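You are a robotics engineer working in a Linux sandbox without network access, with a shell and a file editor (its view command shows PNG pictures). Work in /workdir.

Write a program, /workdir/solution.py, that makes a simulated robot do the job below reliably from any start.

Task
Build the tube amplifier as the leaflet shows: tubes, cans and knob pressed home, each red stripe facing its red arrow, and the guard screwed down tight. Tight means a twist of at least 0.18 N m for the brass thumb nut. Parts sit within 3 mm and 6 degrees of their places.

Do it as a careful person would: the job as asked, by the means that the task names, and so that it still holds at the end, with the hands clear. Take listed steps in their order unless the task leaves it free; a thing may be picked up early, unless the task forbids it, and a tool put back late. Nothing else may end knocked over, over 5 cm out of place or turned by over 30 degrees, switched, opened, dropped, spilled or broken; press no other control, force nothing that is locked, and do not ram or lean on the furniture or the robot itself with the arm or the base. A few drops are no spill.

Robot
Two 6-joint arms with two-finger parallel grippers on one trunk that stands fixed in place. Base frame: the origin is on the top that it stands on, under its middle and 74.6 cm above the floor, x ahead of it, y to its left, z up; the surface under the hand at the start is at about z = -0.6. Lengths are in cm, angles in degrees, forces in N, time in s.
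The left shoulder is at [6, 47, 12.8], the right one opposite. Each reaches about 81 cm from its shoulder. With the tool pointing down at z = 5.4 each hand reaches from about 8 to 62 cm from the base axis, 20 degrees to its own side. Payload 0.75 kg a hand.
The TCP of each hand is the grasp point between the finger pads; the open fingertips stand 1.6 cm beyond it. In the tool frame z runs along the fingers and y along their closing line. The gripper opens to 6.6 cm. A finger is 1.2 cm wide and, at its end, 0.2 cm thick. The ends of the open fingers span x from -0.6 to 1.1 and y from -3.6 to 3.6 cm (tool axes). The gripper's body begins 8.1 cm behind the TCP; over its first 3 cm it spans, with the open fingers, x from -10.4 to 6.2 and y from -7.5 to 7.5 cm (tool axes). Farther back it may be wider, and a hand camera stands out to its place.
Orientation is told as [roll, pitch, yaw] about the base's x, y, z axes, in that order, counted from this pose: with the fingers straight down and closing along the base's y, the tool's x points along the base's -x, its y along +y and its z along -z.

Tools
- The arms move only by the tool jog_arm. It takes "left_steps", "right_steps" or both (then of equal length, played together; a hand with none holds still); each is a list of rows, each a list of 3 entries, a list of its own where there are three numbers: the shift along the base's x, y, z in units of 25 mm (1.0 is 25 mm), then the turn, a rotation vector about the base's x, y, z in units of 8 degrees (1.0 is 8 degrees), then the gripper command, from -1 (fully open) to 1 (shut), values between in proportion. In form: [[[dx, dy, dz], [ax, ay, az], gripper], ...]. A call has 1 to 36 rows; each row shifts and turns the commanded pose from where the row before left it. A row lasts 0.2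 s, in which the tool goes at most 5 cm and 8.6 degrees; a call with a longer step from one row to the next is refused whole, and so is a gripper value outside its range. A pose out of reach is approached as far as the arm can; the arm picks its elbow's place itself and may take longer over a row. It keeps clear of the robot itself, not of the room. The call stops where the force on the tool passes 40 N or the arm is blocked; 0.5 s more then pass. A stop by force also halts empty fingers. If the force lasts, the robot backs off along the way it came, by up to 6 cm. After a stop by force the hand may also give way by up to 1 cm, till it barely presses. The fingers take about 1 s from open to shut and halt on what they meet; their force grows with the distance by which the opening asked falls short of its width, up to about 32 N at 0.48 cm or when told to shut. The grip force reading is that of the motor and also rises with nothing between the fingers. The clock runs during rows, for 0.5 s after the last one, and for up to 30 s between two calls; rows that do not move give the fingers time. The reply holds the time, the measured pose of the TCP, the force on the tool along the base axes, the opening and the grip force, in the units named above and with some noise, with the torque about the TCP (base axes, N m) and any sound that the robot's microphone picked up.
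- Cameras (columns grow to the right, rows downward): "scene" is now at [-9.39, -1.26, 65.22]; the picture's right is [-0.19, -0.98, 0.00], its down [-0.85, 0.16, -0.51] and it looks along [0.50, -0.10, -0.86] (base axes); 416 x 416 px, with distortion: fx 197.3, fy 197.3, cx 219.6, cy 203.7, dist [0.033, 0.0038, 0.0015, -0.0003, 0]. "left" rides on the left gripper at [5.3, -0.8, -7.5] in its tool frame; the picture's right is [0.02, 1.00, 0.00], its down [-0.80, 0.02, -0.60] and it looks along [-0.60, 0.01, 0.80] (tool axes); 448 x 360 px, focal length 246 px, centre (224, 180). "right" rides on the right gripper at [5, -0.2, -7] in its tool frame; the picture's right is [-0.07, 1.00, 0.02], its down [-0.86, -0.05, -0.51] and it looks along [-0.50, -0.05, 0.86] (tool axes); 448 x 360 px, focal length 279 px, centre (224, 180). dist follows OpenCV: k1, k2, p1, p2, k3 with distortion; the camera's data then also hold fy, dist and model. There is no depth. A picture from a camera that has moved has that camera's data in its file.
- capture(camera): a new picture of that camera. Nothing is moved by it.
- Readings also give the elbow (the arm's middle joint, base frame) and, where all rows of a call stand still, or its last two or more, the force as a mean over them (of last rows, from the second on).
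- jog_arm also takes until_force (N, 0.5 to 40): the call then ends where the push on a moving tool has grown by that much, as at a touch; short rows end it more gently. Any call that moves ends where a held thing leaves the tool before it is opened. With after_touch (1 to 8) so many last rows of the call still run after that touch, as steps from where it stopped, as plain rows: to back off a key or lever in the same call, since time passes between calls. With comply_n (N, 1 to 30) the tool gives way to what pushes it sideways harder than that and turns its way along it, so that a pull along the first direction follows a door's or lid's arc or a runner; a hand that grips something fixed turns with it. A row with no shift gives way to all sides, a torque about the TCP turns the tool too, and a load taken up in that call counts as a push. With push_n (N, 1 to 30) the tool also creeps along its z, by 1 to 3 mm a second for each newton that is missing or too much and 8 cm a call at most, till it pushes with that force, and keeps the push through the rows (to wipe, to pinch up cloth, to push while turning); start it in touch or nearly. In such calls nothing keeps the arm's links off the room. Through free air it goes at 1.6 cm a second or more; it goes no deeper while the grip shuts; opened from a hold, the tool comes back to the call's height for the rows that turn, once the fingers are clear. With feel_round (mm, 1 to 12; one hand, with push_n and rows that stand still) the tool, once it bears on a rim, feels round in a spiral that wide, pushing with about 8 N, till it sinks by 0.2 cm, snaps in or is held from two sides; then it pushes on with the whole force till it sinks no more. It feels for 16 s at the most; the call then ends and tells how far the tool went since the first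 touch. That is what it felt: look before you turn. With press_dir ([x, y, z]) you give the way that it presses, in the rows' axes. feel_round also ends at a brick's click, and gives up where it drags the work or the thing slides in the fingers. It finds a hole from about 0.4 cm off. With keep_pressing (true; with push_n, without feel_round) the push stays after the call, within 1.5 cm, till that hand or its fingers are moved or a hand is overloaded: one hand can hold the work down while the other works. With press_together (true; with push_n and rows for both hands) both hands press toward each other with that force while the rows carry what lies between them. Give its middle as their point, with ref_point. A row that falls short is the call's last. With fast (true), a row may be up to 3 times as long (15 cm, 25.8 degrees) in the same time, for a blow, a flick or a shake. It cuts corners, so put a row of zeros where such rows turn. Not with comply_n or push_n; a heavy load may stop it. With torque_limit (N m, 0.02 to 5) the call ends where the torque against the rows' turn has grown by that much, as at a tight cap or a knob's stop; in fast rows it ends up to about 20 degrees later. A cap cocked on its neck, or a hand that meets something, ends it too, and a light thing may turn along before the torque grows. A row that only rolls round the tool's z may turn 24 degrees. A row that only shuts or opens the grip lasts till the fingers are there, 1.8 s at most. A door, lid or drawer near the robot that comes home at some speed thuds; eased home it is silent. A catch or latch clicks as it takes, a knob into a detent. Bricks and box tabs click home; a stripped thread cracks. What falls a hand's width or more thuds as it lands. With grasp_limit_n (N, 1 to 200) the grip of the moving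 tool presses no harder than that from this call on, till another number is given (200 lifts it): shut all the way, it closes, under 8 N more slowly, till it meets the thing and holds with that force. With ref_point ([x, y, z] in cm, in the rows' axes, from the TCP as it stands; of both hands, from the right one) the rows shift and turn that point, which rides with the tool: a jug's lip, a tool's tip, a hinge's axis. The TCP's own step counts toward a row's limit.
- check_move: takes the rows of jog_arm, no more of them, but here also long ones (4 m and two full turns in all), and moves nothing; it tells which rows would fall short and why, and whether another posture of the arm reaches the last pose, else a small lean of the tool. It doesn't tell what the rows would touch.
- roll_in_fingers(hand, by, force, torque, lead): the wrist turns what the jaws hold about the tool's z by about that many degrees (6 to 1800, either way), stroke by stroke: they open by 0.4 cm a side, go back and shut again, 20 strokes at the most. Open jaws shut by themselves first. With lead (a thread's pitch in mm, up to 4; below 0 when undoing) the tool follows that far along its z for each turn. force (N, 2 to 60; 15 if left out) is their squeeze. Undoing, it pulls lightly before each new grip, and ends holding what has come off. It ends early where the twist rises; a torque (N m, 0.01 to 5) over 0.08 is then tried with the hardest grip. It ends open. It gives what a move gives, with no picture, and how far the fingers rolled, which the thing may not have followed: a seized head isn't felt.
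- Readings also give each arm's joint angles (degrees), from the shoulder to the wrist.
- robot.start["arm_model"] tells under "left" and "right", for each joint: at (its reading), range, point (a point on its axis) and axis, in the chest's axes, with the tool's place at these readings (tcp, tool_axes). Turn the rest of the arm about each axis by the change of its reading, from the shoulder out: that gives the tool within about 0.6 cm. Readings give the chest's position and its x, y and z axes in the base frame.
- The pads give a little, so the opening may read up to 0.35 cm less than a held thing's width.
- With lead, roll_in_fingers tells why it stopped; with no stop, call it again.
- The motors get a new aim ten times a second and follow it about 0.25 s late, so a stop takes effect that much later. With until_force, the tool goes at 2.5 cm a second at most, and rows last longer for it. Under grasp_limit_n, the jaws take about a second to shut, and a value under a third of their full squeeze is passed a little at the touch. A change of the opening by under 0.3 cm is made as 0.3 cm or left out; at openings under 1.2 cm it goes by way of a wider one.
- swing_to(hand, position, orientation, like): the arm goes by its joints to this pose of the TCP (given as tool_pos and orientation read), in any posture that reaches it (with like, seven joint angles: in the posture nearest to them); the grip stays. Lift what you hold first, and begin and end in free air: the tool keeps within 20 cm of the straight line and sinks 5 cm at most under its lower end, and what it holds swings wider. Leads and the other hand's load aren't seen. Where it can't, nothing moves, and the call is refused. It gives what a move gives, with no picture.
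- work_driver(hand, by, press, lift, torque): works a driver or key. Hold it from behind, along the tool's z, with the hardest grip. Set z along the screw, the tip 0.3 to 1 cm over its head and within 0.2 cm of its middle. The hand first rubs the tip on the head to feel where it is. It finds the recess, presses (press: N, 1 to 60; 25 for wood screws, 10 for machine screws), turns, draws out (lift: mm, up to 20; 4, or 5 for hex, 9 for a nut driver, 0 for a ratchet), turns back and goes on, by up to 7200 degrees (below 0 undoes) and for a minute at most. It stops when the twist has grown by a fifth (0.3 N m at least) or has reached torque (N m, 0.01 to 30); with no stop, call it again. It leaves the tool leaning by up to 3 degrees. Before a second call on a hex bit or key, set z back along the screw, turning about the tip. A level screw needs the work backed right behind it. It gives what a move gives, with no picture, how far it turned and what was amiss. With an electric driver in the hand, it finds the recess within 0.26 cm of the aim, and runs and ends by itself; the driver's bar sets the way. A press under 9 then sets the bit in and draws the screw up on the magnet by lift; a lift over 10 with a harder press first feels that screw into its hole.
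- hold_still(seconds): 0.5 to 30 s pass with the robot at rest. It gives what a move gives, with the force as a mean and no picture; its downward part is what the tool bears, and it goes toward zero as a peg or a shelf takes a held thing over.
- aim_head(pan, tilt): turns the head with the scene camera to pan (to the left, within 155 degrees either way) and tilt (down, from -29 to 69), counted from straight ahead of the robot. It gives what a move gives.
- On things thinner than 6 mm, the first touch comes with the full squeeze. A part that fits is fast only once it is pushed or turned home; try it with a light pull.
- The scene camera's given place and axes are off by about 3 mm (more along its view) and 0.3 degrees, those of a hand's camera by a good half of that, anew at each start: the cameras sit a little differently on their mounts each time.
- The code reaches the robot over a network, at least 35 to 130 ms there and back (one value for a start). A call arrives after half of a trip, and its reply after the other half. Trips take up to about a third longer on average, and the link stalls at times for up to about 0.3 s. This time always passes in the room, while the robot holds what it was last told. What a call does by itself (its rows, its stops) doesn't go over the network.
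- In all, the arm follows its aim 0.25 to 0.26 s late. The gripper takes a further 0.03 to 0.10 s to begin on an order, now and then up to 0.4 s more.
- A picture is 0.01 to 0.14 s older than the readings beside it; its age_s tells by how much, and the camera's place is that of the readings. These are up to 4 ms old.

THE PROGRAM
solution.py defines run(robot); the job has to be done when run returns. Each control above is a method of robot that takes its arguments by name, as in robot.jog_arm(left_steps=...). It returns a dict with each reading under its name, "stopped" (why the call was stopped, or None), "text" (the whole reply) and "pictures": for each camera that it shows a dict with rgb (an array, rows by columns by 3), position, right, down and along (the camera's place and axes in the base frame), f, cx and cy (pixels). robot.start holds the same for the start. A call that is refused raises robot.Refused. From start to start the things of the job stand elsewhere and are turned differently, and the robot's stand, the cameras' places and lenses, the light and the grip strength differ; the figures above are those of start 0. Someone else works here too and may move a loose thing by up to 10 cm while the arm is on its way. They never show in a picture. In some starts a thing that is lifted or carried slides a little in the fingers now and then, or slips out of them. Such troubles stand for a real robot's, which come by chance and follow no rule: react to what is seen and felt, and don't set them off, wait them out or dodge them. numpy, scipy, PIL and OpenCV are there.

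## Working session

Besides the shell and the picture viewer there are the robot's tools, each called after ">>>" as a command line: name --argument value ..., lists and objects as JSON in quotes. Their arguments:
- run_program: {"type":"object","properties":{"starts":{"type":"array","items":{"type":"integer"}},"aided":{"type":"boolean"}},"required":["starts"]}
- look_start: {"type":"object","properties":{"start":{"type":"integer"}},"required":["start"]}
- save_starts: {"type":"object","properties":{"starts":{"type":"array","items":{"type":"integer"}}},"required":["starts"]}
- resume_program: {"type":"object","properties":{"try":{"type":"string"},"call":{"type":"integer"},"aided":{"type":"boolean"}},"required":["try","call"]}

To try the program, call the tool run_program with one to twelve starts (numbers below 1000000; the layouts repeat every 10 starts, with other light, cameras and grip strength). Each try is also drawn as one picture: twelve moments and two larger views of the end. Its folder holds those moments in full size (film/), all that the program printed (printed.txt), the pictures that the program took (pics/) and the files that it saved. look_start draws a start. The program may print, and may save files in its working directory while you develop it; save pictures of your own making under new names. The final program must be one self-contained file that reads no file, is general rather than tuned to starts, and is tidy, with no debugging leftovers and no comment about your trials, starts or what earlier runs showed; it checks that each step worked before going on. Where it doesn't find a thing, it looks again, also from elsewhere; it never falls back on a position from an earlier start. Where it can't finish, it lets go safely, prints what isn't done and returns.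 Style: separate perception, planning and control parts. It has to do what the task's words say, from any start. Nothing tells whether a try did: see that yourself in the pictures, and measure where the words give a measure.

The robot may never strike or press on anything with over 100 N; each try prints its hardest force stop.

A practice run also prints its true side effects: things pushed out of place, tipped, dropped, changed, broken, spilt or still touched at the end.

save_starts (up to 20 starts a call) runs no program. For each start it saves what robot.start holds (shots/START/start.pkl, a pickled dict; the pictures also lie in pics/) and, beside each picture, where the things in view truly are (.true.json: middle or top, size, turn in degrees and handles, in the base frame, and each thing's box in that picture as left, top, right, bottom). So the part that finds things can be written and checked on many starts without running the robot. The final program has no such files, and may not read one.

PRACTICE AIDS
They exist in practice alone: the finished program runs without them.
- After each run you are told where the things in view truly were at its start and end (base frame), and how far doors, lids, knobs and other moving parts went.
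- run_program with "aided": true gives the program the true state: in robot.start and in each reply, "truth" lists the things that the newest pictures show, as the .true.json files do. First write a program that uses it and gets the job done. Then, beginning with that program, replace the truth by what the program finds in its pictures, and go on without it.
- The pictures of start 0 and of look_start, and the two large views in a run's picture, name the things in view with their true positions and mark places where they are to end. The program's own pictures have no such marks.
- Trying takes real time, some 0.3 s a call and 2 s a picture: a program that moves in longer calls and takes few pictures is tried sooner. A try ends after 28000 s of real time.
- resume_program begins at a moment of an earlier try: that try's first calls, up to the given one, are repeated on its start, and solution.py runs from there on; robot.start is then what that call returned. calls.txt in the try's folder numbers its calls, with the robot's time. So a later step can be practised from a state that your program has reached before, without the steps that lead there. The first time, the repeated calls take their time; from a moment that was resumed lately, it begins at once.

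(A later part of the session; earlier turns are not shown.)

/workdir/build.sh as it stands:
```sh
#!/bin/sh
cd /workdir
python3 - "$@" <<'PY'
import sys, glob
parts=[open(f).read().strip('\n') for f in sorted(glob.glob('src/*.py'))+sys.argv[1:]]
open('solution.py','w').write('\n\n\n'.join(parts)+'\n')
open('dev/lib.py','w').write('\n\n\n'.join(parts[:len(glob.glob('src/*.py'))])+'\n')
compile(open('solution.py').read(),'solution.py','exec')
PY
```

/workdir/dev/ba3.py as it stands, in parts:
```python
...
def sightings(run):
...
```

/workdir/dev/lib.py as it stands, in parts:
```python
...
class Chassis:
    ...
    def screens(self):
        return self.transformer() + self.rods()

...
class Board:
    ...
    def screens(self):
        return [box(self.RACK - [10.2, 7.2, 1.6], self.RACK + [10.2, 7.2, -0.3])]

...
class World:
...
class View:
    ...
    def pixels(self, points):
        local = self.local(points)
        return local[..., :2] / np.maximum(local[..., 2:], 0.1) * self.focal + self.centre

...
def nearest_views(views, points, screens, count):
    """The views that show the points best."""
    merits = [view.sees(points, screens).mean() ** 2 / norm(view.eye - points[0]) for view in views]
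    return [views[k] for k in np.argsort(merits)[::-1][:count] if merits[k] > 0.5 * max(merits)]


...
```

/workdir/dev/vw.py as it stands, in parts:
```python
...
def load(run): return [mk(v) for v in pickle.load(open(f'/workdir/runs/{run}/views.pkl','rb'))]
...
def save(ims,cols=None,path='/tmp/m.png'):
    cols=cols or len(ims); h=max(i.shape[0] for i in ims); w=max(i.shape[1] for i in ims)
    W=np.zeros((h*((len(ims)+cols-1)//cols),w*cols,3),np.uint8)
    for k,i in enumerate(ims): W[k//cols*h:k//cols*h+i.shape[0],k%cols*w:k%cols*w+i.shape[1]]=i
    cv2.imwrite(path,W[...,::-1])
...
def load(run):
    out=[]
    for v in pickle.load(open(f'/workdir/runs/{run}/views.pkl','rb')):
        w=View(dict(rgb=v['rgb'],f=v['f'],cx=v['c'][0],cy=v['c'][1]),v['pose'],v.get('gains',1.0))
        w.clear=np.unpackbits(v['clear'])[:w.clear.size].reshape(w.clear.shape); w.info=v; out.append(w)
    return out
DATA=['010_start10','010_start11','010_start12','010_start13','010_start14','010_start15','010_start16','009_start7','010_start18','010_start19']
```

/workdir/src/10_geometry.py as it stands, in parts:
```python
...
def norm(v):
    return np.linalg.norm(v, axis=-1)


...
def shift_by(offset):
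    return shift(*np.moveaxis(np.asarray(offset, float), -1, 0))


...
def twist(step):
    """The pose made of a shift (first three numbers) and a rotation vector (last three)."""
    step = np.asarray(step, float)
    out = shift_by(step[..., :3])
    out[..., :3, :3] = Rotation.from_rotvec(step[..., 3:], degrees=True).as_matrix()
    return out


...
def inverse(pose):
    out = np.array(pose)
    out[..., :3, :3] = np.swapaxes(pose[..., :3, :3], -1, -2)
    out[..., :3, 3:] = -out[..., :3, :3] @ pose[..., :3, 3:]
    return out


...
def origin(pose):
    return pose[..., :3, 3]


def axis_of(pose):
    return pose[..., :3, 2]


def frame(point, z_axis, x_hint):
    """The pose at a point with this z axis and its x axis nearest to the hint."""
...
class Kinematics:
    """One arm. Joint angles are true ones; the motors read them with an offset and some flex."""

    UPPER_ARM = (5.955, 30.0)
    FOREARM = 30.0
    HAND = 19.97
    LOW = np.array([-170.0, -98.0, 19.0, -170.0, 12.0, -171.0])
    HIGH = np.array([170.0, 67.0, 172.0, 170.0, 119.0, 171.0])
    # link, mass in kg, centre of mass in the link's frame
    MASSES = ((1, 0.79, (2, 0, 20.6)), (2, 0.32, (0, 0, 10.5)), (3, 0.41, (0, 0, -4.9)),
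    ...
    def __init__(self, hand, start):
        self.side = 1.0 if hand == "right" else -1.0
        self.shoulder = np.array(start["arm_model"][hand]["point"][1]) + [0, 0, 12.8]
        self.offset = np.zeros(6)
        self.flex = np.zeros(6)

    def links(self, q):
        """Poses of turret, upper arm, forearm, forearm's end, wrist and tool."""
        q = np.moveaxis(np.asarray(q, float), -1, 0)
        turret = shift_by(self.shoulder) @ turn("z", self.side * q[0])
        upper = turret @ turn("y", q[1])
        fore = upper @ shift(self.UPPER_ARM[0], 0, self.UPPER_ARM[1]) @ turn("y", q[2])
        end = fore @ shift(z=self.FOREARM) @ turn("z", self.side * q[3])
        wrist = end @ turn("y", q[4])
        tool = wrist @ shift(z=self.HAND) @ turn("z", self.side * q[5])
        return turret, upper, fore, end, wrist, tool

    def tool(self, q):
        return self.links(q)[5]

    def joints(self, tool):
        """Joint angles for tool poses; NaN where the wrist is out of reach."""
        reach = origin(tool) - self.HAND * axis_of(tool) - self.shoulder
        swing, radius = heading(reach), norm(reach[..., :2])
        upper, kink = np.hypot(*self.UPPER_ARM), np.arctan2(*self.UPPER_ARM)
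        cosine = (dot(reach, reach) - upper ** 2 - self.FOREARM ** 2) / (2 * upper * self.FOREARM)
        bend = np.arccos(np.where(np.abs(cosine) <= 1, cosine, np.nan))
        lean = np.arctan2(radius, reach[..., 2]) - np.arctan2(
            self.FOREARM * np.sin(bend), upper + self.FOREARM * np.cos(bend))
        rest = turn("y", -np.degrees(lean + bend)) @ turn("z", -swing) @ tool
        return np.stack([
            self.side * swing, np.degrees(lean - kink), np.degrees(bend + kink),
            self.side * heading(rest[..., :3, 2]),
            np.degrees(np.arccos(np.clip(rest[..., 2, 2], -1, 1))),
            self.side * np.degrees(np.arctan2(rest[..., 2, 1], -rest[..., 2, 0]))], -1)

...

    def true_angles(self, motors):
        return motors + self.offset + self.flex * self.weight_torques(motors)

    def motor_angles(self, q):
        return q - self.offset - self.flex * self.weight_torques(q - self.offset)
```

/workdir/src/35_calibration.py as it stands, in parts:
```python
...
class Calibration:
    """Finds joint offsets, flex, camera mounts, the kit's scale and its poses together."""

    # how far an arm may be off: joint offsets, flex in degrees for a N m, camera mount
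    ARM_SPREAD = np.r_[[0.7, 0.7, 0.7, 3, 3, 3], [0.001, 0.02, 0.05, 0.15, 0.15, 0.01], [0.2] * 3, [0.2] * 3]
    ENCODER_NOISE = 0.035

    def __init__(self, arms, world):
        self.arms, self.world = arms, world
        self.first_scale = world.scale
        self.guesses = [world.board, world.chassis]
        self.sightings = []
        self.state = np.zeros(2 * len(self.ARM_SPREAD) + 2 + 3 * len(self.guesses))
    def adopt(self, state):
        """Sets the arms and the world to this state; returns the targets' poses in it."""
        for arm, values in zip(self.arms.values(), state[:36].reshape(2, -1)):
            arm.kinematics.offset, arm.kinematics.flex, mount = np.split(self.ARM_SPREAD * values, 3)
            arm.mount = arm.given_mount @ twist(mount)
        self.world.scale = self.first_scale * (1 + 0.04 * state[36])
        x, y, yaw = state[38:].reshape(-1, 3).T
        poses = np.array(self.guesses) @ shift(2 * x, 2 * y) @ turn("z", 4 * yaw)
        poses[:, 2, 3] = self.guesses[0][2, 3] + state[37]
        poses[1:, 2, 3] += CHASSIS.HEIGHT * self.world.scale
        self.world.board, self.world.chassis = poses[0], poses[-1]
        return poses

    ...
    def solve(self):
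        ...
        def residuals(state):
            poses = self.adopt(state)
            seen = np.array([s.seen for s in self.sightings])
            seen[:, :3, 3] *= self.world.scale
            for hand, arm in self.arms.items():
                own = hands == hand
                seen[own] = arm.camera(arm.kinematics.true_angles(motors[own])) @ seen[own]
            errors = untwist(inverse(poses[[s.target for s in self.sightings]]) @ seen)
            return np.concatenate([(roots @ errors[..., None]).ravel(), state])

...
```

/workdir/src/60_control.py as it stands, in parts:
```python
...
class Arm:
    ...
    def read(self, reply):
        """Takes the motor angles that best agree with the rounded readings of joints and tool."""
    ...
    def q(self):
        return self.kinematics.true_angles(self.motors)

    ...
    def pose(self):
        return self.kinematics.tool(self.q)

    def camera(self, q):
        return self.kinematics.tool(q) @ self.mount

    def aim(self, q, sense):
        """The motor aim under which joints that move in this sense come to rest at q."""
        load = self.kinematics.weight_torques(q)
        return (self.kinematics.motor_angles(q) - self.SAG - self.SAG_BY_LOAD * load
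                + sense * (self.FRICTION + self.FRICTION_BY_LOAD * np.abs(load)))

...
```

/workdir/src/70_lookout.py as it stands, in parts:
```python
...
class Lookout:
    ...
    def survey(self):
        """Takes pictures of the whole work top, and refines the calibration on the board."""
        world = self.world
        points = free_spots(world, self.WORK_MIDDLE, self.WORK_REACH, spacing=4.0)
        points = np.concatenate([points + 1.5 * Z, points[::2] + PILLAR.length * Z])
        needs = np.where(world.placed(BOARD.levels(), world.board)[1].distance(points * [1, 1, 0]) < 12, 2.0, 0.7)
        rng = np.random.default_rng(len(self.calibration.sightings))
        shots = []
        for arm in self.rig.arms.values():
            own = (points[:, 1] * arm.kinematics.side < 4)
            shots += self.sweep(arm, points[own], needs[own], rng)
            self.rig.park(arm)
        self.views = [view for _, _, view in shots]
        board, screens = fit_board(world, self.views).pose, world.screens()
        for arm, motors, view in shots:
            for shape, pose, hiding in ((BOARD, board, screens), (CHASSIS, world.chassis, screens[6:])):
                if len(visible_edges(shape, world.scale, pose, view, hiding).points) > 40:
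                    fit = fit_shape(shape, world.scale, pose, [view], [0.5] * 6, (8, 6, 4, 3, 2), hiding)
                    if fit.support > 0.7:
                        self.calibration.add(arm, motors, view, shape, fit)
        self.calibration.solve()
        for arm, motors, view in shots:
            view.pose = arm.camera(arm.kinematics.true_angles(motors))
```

```bash
cd /workdir; python3 - <<'E'
p='src/10_geometry.py'; s=open(p).read()
s=s.replace('the motors read them with an offset and some flex."""','the motors read them with an offset."""')
s=s.replace('''        self.flex = np.zeros(6)
''','''        self.foot = shift_by(self.shoulder)
''')
s=s.replace('turret = shift_by(self.shoulder) @ turn','turret = self.foot @ turn')
s=s.replace('''        reach = origin(tool) - self.HAND * axis_of(tool) - self.shoulder
''','''        tool = inverse(self.foot) @ tool
        reach = origin(tool) - self.HAND * axis_of(tool)
''')
i=s.index('    def true_angles'); s=s[:i].rstrip()+'\n'
open(p,'w').write(s)
p='src/35_calibration.py'; s=open(p).read()
s=s.replace("joint offsets, flex, camera mounts","joint offsets, camera mounts, the tilt of the arms' feet")
s=s.replace('''joint offsets, flex in degrees for a N m, camera mount
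    ARM_SPREAD = np.r_[[0.7, 0.7, 0.7, 3, 3, 3], [0.001, 0.02, 0.05, 0.15, 0.15, 0.01], [0.2] * 3, [0.2] * 3]''','''joint offsets, then shift and turn of its foot and of its camera
    ARM_SPREAD = np.r_[[0.7, 0.7, 0.7, 3, 3, 3], [0.15, 0.15, 0.15, 0.35, 0.35, 0.01], [0.2] * 6]''')
s=s.replace('''            arm.kinematics.offset, arm.kinematics.flex, mount = np.split(self.ARM_SPREAD * values, 3)
''','''            arm.kinematics.offset, foot, mount = np.split(self.ARM_SPREAD * values, 3)
            arm.kinematics.foot = shift_by(arm.kinematics.shoulder) @ twist(foot)
''').replace("arm.kinematics.true_angles(motors[own])","motors[own] + arm.kinematics.offset")
open(p,'w').write(s)
p='src/60_control.py'; s=open(p).read()
s=s.replace("self.kinematics.true_angles(self.motors)","self.motors + self.kinematics.offset").replace("self.kinematics.motor_angles(q)","q - self.kinematics.offset")
open(p,'w').write(s)
p='src/70_lookout.py'; s=open(p).read()
s=s.replace("arm.kinematics.true_angles(motors)","motors + arm.kinematics.offset")
open(p,'w').write(s)
E
./build.sh; cd dev; cat > recal.py <<'E'
from vw import *
from ba3 import sightings
import sys
for run in sys.argv[1:]:
    cal,V,idx=sightings(run)
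    cal.sightings=[s for s,k in zip(cal.sightings,idx) if V[k].info['tag']!='close']; cal.solve(); cal.solve()
    L=[v.info for v in V]
    for v in L:
        if 'hand' in v:
            arm=cal.arms[v['hand']]; q=v['motors']+arm.kinematics.offset; v['pose']=arm.camera(q); v['tool']=arm.kinematics.tool(q)
    W=cal.world; L[-1].update(chassis=W.chassis,scale=W.scale,board=W.board); print(run,cal.misfit.std(0))
    pickle.dump(L,open(f'/workdir/runs/{run}/views.pkl','wb'))
E
python3 recal.py 010_start1{0,1,2,3,4} > /tmp/a1.txt & python3 recal.py 010_start1{5,6,8,9} 009_start7; wait; cat /tmp/a1.txt
cat > g10.py <<'E'
from vw import *
ims=[]
for run in DATA:
    V=load(run); E=V[-1].info; S=[v for v in V if v.info['tag']=='survey']; W=World(E['scale'],E['chassis'],E['board'])
    for name in ('large vacuum tube','small vacuum tube','brass thumb nut','volume knob','guard pillar'):
        seen=[]
        for t in V[0].info['truth']:
            if t['name']!=name: continue
            c=np.array(t['centre'])+(5*Z if 'pillar' in name else 0)
            if any(norm(c-o)<1 for o in seen): continue
            seen.append(c)
            vs=nearest_views(S,c+1.5*np.array([0*X,X,-X,Y,-Y]),W.screens(),2)
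            for k in range(2):
                if k<len(vs):
                    v=vs[k]; F=frame(c,c-v.eye,v.pose[:3,0]); r=5 if 'large' in name else 3.5 if 'small' in name else 2.5
                    a=np.linspace(-r,r,105); ims.append(cv2.remap(np.clip(v.rgb*v.info['gains'],0,255).astype(np.uint8),v.pixels(c+a[None,:,None]*F[:3,0]+a[:,None,None]*F[:3,1]).astype(np.float32),None,cv2.INTER_CUBIC))
                else: ims.append(np.zeros((105,105,3),np.uint8))
save(ims,18)
E
python3 g10.py
```

```text
010_start15 [0.39 0.37 0.54 0.32 0.53 0.28]
010_start16 [0.39 0.35 0.47 0.45 0.72 0.28]
010_start18 [2.1  1.23 0.67 0.48 0.54 0.56]
010_start19 [0.33 0.38 0.43 0.5  0.37 0.31]
009_start7 [0.39 0.3  0.8  0.39 0.53 0.38]
010_start10 [0.22 0.31 0.37 0.35 0.31 0.28]
010_start11 [0.5  0.4  0.61 0.56 0.6  0.52]
010_start12 [0.37 0.37 0.52 0.59 0.64 0.33]
010_start13 [0.5  0.41 0.88 0.46 0.52 0.39]
010_start14 [0.42 0.27 0.76 0.45 0.93 0.4 ]
```

View /tmp/m.png

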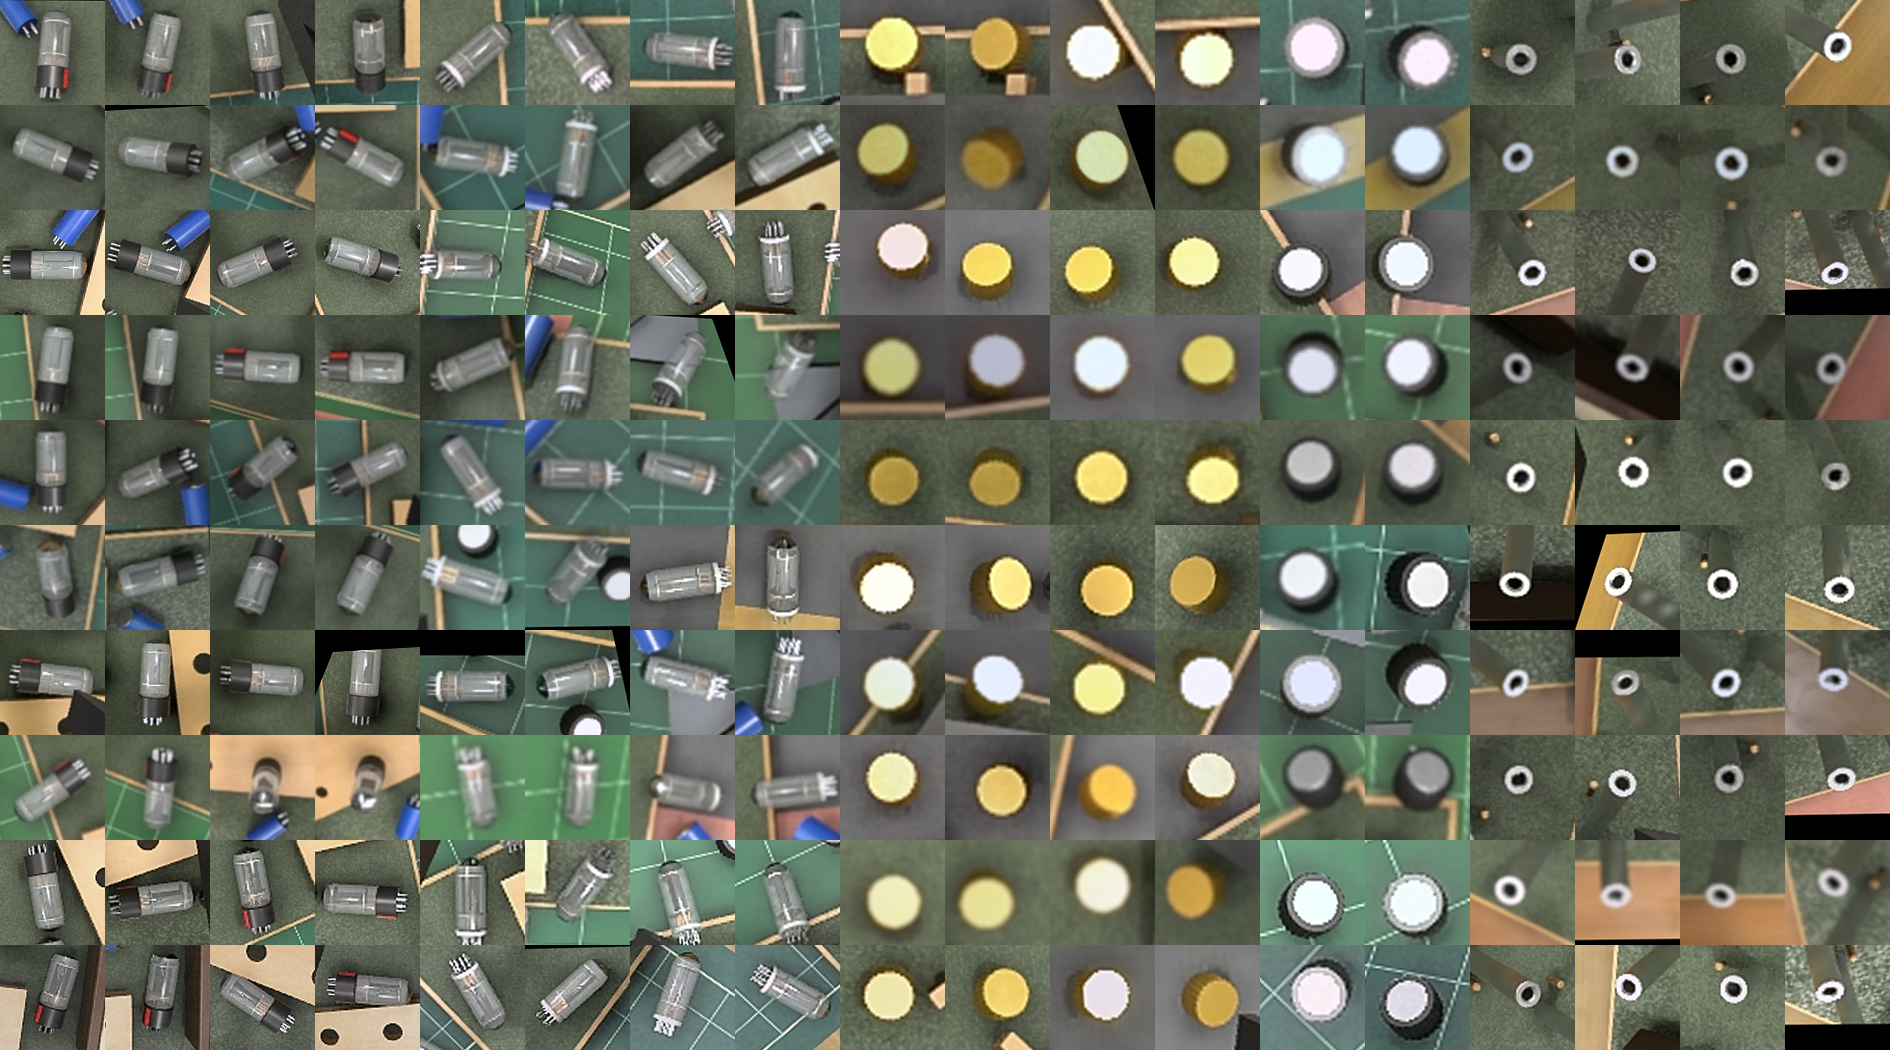

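```bash
cd /workdir && wc -l src/*.py dev/util.py dev/vw.py dev/e7.py && cat build.sh && cat src/00_head.py src/10_geometry.py src/20_shapes.py src/22_robot.py
```

```text
   17 src/00_head.py
  181 src/10_geometry.py
  131 src/20_shapes.py
   42 src/22_robot.py
  214 src/24_kit.py
   44 src/26_world.py
  170 src/30_vision.py
  134 src/32_finding.py
   65 src/35_calibration.py
   78 src/50_routes.py
  151 src/60_control.py
   32 src/62_rig.py
  104 src/70_lookout.py
   44 dev/util.py
   54 dev/vw.py
   32 dev/e7.py
 1493 total
#!/bin/sh
cd /workdir
python3 - "$@" <<'PY'
import sys, glob
parts=[open(f).read().strip('\n') for f in sorted(glob.glob('src/*.py'))+sys.argv[1:]]
open('solution.py','w').write('\n\n\n'.join(parts)+'\n')
open('dev/lib.py','w').write('\n\n\n'.join(parts[:len(glob.glob('src/*.py'))])+'\n')
compile(open('solution.py').read(),'solution.py','exec')
PY
"""Builds the tube amplifier: cans, large tubes, small tubes, knob, pillars, guard, thumb nuts.

Lengths are in cm, angles in degrees, forces in N. A pose is a 4 x 4 matrix.
"""
import itertools
from collections import namedtuple
from dataclasses import dataclass, field

import cv2
import numpy as np
from scipy.optimize import least_squares
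from scipy.sparse.csgraph import dijkstra
from scipy.spatial.transform import Rotation


class Setback(Exception):
    """A step did not work out; the caller looks again and tries anew."""
# ======================================================================================
# Geometry and kinematics
# ======================================================================================

X, Y, Z = np.eye(3)
HANDS = ("left", "right")


def norm(v):
    return np.linalg.norm(v, axis=-1)


def unit(v):
    v = np.asarray(v, float)
    return v / np.maximum(norm(v), 1e-9)[..., None]


def dot(a, b):
    return (a * b).sum(-1)


def wrap(degrees):
    return (degrees + 180.0) % 360.0 - 180.0


def heading(v):
    return np.degrees(np.arctan2(v[..., 1], v[..., 0]))


def angle_between(a, b):
    return np.degrees(np.arccos(np.clip(dot(unit(a), unit(b)), -1, 1)))


def shift(x=0.0, y=0.0, z=0.0):
    """Pure translations; the arguments broadcast."""
    offset = np.stack(np.broadcast_arrays(x, y, z), -1)
    out = np.tile(np.eye(4), offset.shape[:-1] + (1, 1))
    out[..., :3, 3] = offset
    return out


def shift_by(offset):
    return shift(*np.moveaxis(np.asarray(offset, float), -1, 0))


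def turn(axis, degrees):
    """Pure rotations about the axis named "x", "y" or "z"."""
    angle = np.radians(np.asarray(degrees, float))
    i, j = {"x": (1, 2), "y": (2, 0), "z": (0, 1)}[axis]
    out = np.tile(np.eye(4), angle.shape + (1, 1))
    out[..., i, i] = out[..., j, j] = np.cos(angle)
    out[..., j, i] = np.sin(angle)
    out[..., i, j] = -np.sin(angle)
    return out


def twist(step):
    """The pose made of a shift (first three numbers) and a rotation vector (last three)."""
    step = np.asarray(step, float)
    out = shift_by(step[..., :3])
    out[..., :3, :3] = Rotation.from_rotvec(step[..., 3:], degrees=True).as_matrix()
    return out


def untwist(pose):
    spin = Rotation.from_matrix(pose[..., :3, :3]).as_rotvec(degrees=True)
    return np.concatenate([pose[..., :3, 3], spin], -1)


def inverse(pose):
    out = np.array(pose)
    out[..., :3, :3] = np.swapaxes(pose[..., :3, :3], -1, -2)
    out[..., :3, 3:] = -out[..., :3, :3] @ pose[..., :3, 3:]
    return out


def apply(pose, points):
    """Points (n, 3) or one point, carried by one pose or by a stack of poses."""
    points = np.asarray(points, float)
    if points.ndim == 1:
        return pose[..., :3, :3] @ points + pose[..., :3, 3]
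    return points @ np.swapaxes(pose[..., :3, :3], -1, -2) + pose[..., None, :3, 3]


def origin(pose):
    return pose[..., :3, 3]


def axis_of(pose):
    return pose[..., :3, 2]


def frame(point, z_axis, x_hint):
    """The pose at a point with this z axis and its x axis nearest to the hint."""
    z_axis = unit(z_axis)
    y_axis = unit(np.cross(z_axis, x_hint))
    out = shift_by(point)
    out[:3, :3] = np.column_stack([np.cross(y_axis, z_axis), y_axis, z_axis])
    return out


def grid(*ranges):
    """All combinations of the given values, as one flat array for each range."""
    return [values.ravel() for values in np.meshgrid(*ranges, indexing="ij")]


class Kinematics:
    """One arm. Joint angles are true ones; the motors read them with an offset."""

    UPPER_ARM = (5.955, 30.0)
    FOREARM = 30.0
    HAND = 19.97
    LOW = np.array([-170.0, -98.0, 19.0, -170.0, 12.0, -171.0])
    HIGH = np.array([170.0, 67.0, 172.0, 170.0, 119.0, 171.0])
    # link, mass in kg, centre of mass in the link's frame
    MASSES = ((1, 0.79, (2, 0, 20.6)), (2, 0.32, (0, 0, 10.5)), (3, 0.41, (0, 0, -4.9)),
              (4, 0.115, (0, 0, 4.7)), (5, 0.6, (-1.0, 0, -9.0)))

    def __init__(self, hand, start):
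        self.side = 1.0 if hand == "right" else -1.0
        self.shoulder = np.array(start["arm_model"][hand]["point"][1]) + [0, 0, 12.8]
        self.offset = np.zeros(6)
        self.foot = shift_by(self.shoulder)

    def links(self, q):
        """Poses of turret, upper arm, forearm, forearm's end, wrist and tool."""
        q = np.moveaxis(np.asarray(q, float), -1, 0)
        turret = self.foot @ turn("z", self.side * q[0])
        upper = turret @ turn("y", q[1])
        fore = upper @ shift(self.UPPER_ARM[0], 0, self.UPPER_ARM[1]) @ turn("y", q[2])
        end = fore @ shift(z=self.FOREARM) @ turn("z", self.side * q[3])
        wrist = end @ turn("y", q[4])
        tool = wrist @ shift(z=self.HAND) @ turn("z", self.side * q[5])
        return turret, upper, fore, end, wrist, tool

    def tool(self, q):
        return self.links(q)[5]

    def joints(self, tool):
        """Joint angles for tool poses; NaN where the wrist is out of reach."""
        tool = inverse(self.foot) @ tool
        reach = origin(tool) - self.HAND * axis_of(tool)
        swing, radius = heading(reach), norm(reach[..., :2])
        upper, kink = np.hypot(*self.UPPER_ARM), np.arctan2(*self.UPPER_ARM)
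        cosine = (dot(reach, reach) - upper ** 2 - self.FOREARM ** 2) / (2 * upper * self.FOREARM)
        bend = np.arccos(np.where(np.abs(cosine) <= 1, cosine, np.nan))
        lean = np.arctan2(radius, reach[..., 2]) - np.arctan2(
            self.FOREARM * np.sin(bend), upper + self.FOREARM * np.cos(bend))
        rest = turn("y", -np.degrees(lean + bend)) @ turn("z", -swing) @ tool
        return np.stack([
            self.side * swing, np.degrees(lean - kink), np.degrees(bend + kink),
            self.side * heading(rest[..., :3, 2]),
            np.degrees(np.arccos(np.clip(rest[..., 2, 2], -1, 1))),
            self.side * np.degrees(np.arctan2(rest[..., 2, 1], -rest[..., 2, 0]))], -1)

    def slack(self, q):
        """Degrees left to the nearest joint limit; negative where out of reach."""
        motors = q - self.offset
        return np.nan_to_num(np.minimum(motors - self.LOW, self.HIGH - motors).min(-1), nan=-99.0)

    def jacobian(self, q, point=None):
        """Shift of a point on the tool (cm) and turn of the tool (rad) for a radian of each joint."""
        links = self.links(q)
        point = origin(links[5]) if point is None else point
        axes = np.array([link[:3, 1] if j in (1, 2, 4) else self.side * link[:3, 2]
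                         for j, link in enumerate(links)])
        levers = point - np.array([origin(link) for link in links])
        return np.vstack([np.cross(axes, levers).T, axes.T])

    def weight_torques(self, q):
        """What the arm's own weight puts on each joint, in N m."""
        links = self.links(q)
        torques = np.zeros(np.shape(q))
        for carrier, mass, centre in self.MASSES:
            place = apply(links[carrier], centre)
            for j in range(1, carrier + 1):
                axis = links[j][..., :3, 1] if j in (1, 2, 4) else self.side * axis_of(links[j])
                lever = place - origin(links[j])
                torques[..., j] += 0.0981 * mass * (lever[..., 0] * axis[..., 1]
                                                    - lever[..., 1] * axis[..., 0])
        return torques
# ======================================================================================
# Models: edges and solids
# ======================================================================================

# Edge samples of a shape. Across an edge, along `outward`, the picture grows in `colour`, which
# weighs red, green, blue and chroma; a colour of zeros stands for any change.
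Edges = namedtuple("Edges", "points tangents outward colour")

ANY_COLOUR = np.zeros(4)
BRIGHT = np.array([0.33, 0.33, 0.33, 0.0])
PALE = np.array([0.22, 0.22, 0.22, -1.0])
WHITE = np.array([0.45, 0.45, 0.45, -1.0])
BLACK = np.array([-0.3, -0.3, -0.3, -0.6])
COLOURLESS = np.array([0.0, 0.0, 0.0, -1.4])
BLUE = np.array([-0.45, -0.3, 0.7, 0.0])
RED = np.array([0.7, -0.6, -0.2, 0.0])
YELLOW = np.array([0.55, 0.2, -0.7, 0.0])


def join(edges):
    return Edges(*map(np.concatenate, zip(*edges)))


def choose(edges, keep):
    return Edges(*(values[keep] for values in edges))


def line_edge(start, end, outward, colour, count):
    start, end = np.asarray(start, float), np.asarray(end, float)
    points = start + (np.arange(count)[:, None] + 0.5) / count * (end - start)
    return Edges(points, *(np.tile(v, (count, 1)).astype(float)
                           for v in (unit(end - start), outward, colour)))


def circle_edge(centre, radius, colour, count):
    outward = turn("z", np.arange(count) * 360.0 / count)[:, :3, 0]
    return Edges(centre + radius * outward, np.cross(Z, outward), outward,
                 np.tile(colour, (count, 1)))


def facing(edges, eye):
    """Cosine between each edge's outward direction and the way to the eye."""
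    return dot(unit(eye - edges.points), edges.outward)


def hole_edges(centre, radius, depth, colour, count, eye):
    """The outline of what shows through an upright hole whose top rim is at `centre`."""
    rims = [np.asarray(centre, float), np.asarray(centre, float) - depth * Z]
    edges = []
    for rim, other in (rims, rims[::-1]):
        edge = circle_edge(rim, radius, colour, count)
        rays = eye - edge.points
        crossing = edge.points + rays * ((other[2] - rim[2]) / rays[:, 2:])
        edges.append(choose(edge, norm(crossing - other) < radius))
    return join(edges)


@dataclass
class Solid:
    """A box, or a cylinder about its z axis, given by its middle and its half sizes."""
    pose: np.ndarray
    half: np.ndarray
    round: bool = False

    def moved(self, pose):
        return Solid(pose @ self.pose, self.half, self.round)

    def scaled(self, scale):
        pose = self.pose.copy()
        pose[:3, 3] *= scale
        return Solid(pose, self.half * scale, self.round)

    def grown(self, margin):
        return Solid(self.pose, self.half + margin, self.round)

    def distance(self, points):
        local = np.abs((points - origin(self.pose)) @ self.pose[:3, :3])
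        x, y, z = np.moveaxis(local, -1, 0)
        beyond = ([np.hypot(x, y) - self.half[0]] if self.round
                  else [x - self.half[0], y - self.half[1]]) + [z - self.half[2]]
        outside = np.sqrt(sum(np.maximum(d, 0) ** 2 for d in beyond))
        return outside + np.minimum(np.maximum.reduce(beyond), 0)

    def hides(self, points, eye):
        """Which of the points cannot be seen from the eye."""
        starts = (points - origin(self.pose)) @ self.pose[:3, :3]
        rays = (eye - points) @ self.pose[:3, :3]
        rays[np.abs(rays) < 1e-9] = 1e-9
        near, far = np.sort([(-self.half - starts) / rays, (self.half - starts) / rays], axis=0)
        if self.round:
            square = dot(rays[:, :2], rays[:, :2])
            middle = -dot(starts[:, :2], rays[:, :2]) / square
            spread = middle ** 2 - (dot(starts[:, :2], starts[:, :2]) - self.half[0] ** 2) / square
            chord = np.sign(spread) * np.sqrt(np.abs(spread))
            near[:, 0], far[:, 0] = middle - chord, middle + chord
        return np.minimum(far.min(1), 1) > np.maximum(near.max(1), 0)


def box(low, high):
    low, high = np.asarray(low, float), np.asarray(high, float)
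    return Solid(shift_by((low + high) / 2), (high - low) / 2)


def post(x, y, radius, bottom, top):
    return Solid(shift(x, y, (bottom + top) / 2), np.array([radius, radius, (top - bottom) / 2]), True)


def carry(pose, balls):
    """Balls carried by one pose or by a stack of poses."""
    centres = apply(pose, balls[:, :3])
    return np.concatenate([centres, np.broadcast_to(balls[:, 3:], centres.shape[:-1] + (1,))], -1)


def clearance(balls, solids, enough=3.0):
    """For each set of balls, the least gap to the solids; gaps beyond `enough` count as that."""
    gaps = np.full(balls.shape[:-1], enough).ravel()
    centres, radii = balls.reshape(-1, 4)[:, :3], balls.reshape(-1, 4)[:, 3]
    columns, reach = np.ascontiguousarray(centres.T), radii + enough
    for solid in solids:
        near = np.arange(len(radii))
        for k in (2, 1, 0):
            extent = np.abs(solid.pose[k, :3]) @ solid.half
            near = near[np.abs(columns[k, near] - solid.pose[k, 3]) < extent + reach[near]]
        gaps[near] = np.minimum(gaps[near], solid.distance(centres[near]) - radii[near])
    return gaps.reshape(balls.shape[:-1]).min(-1)


def beam(start, end, radius):
    along = np.asarray(end, float) - start
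    return Solid(frame((np.asarray(start) + end) / 2, along, [0.31, 0.57, 0.76]),
                 np.array([radius, radius, norm(along) / 2 + radius]), True)
# ======================================================================================
# Models: the robot
# ======================================================================================

FULL_OPENING = 6.6
# cross-sections of a finger in the tool frame: z, least and greatest x, thickness
FINGER = np.array([[1.6, -0.2, 1.0, 0.25], [0.0, -0.8, 1.4, 0.8], [-2.0, -1.6, 2.0, 1.65],
                   [-4.6, -2.7, 2.8, 2.6], [-7.5, -2.0, 2.0, 2.6]])
# balls (x, y, z, radius) that cover a link with some room to spare
PALM_BALLS = np.array([[x, y, -9.1, 2.4] for x in (-1.1, 1.1) for y in (-6.3, -3.8, -1.3, 1.3, 3.8, 6.3)]
                      + [[5.0, -0.4, -8.2, 2.0], [-4.5, 0, -11.5, 2.6], [-8.2, -1.1, -11.2, 3.2],
                         [-8.2, 1.1, -11.2, 3.2], [0, 0, -13.0, 4.6], [0, 0, -17.0, 4.6], [0, 0, -20.0, 4.6]])
FOREARM_BALLS = np.array([[0, 0, z, 4.6] for z in np.arange(0.0, 27.0, 4.3)])


def finger_corners(opening, side):
    return np.array([[x, side * (opening / 2 + y), z]
                     for z, low, high, thickness in FINGER[:4] for x in (low, high) for y in (0, thickness)])


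def finger_balls(opening):
    balls = []
    for z in (1.42, 1.0, 0.45, -0.25, -1.2, -2.4, -4.2, -6.2):
        low, high, thickness = (np.interp(-z, -FINGER[:, 0], FINGER[:, k]) for k in (1, 2, 3))
        radius = thickness / 2
        balls += [[x, side * (opening / 2 + radius), z, radius * 1.1] for side in (-1, 1)
                  for x in np.linspace(low + radius * 0.8, high - radius * 0.8, 3)]
    return np.array(balls)


def arm_solids(kinematics, q):
    """A roomy hull of an arm, for the other one to keep clear of."""
    _, upper, fore, _, wrist, tool = kinematics.links(q)
    hand = [box([-4, -7.5, -7], [4, 7.5, 3]), box([-12, -9, -15], [7.5, 9, -6])]
    return [beam(origin(upper), origin(fore), 7), beam(origin(fore), origin(wrist), 5.5),
            beam(origin(wrist), apply(tool, -12 * Z), 5.5)] + [solid.moved(tool) for solid in hand]


# the head's post, and the foot plates and turrets of the arms
STAND = [post(-2, 0, 7, -2, 5), post(-3, 0, 7, 5, 80)] + [
    solid for y in (-47, 47) for solid in (box([-14, y - 10.3, -2], [16.4, y + 10.3, 0.3]),
                                           post(6, y, 9.0, 0, 2.2), post(6, y, 7.5, 0, 17))]
```

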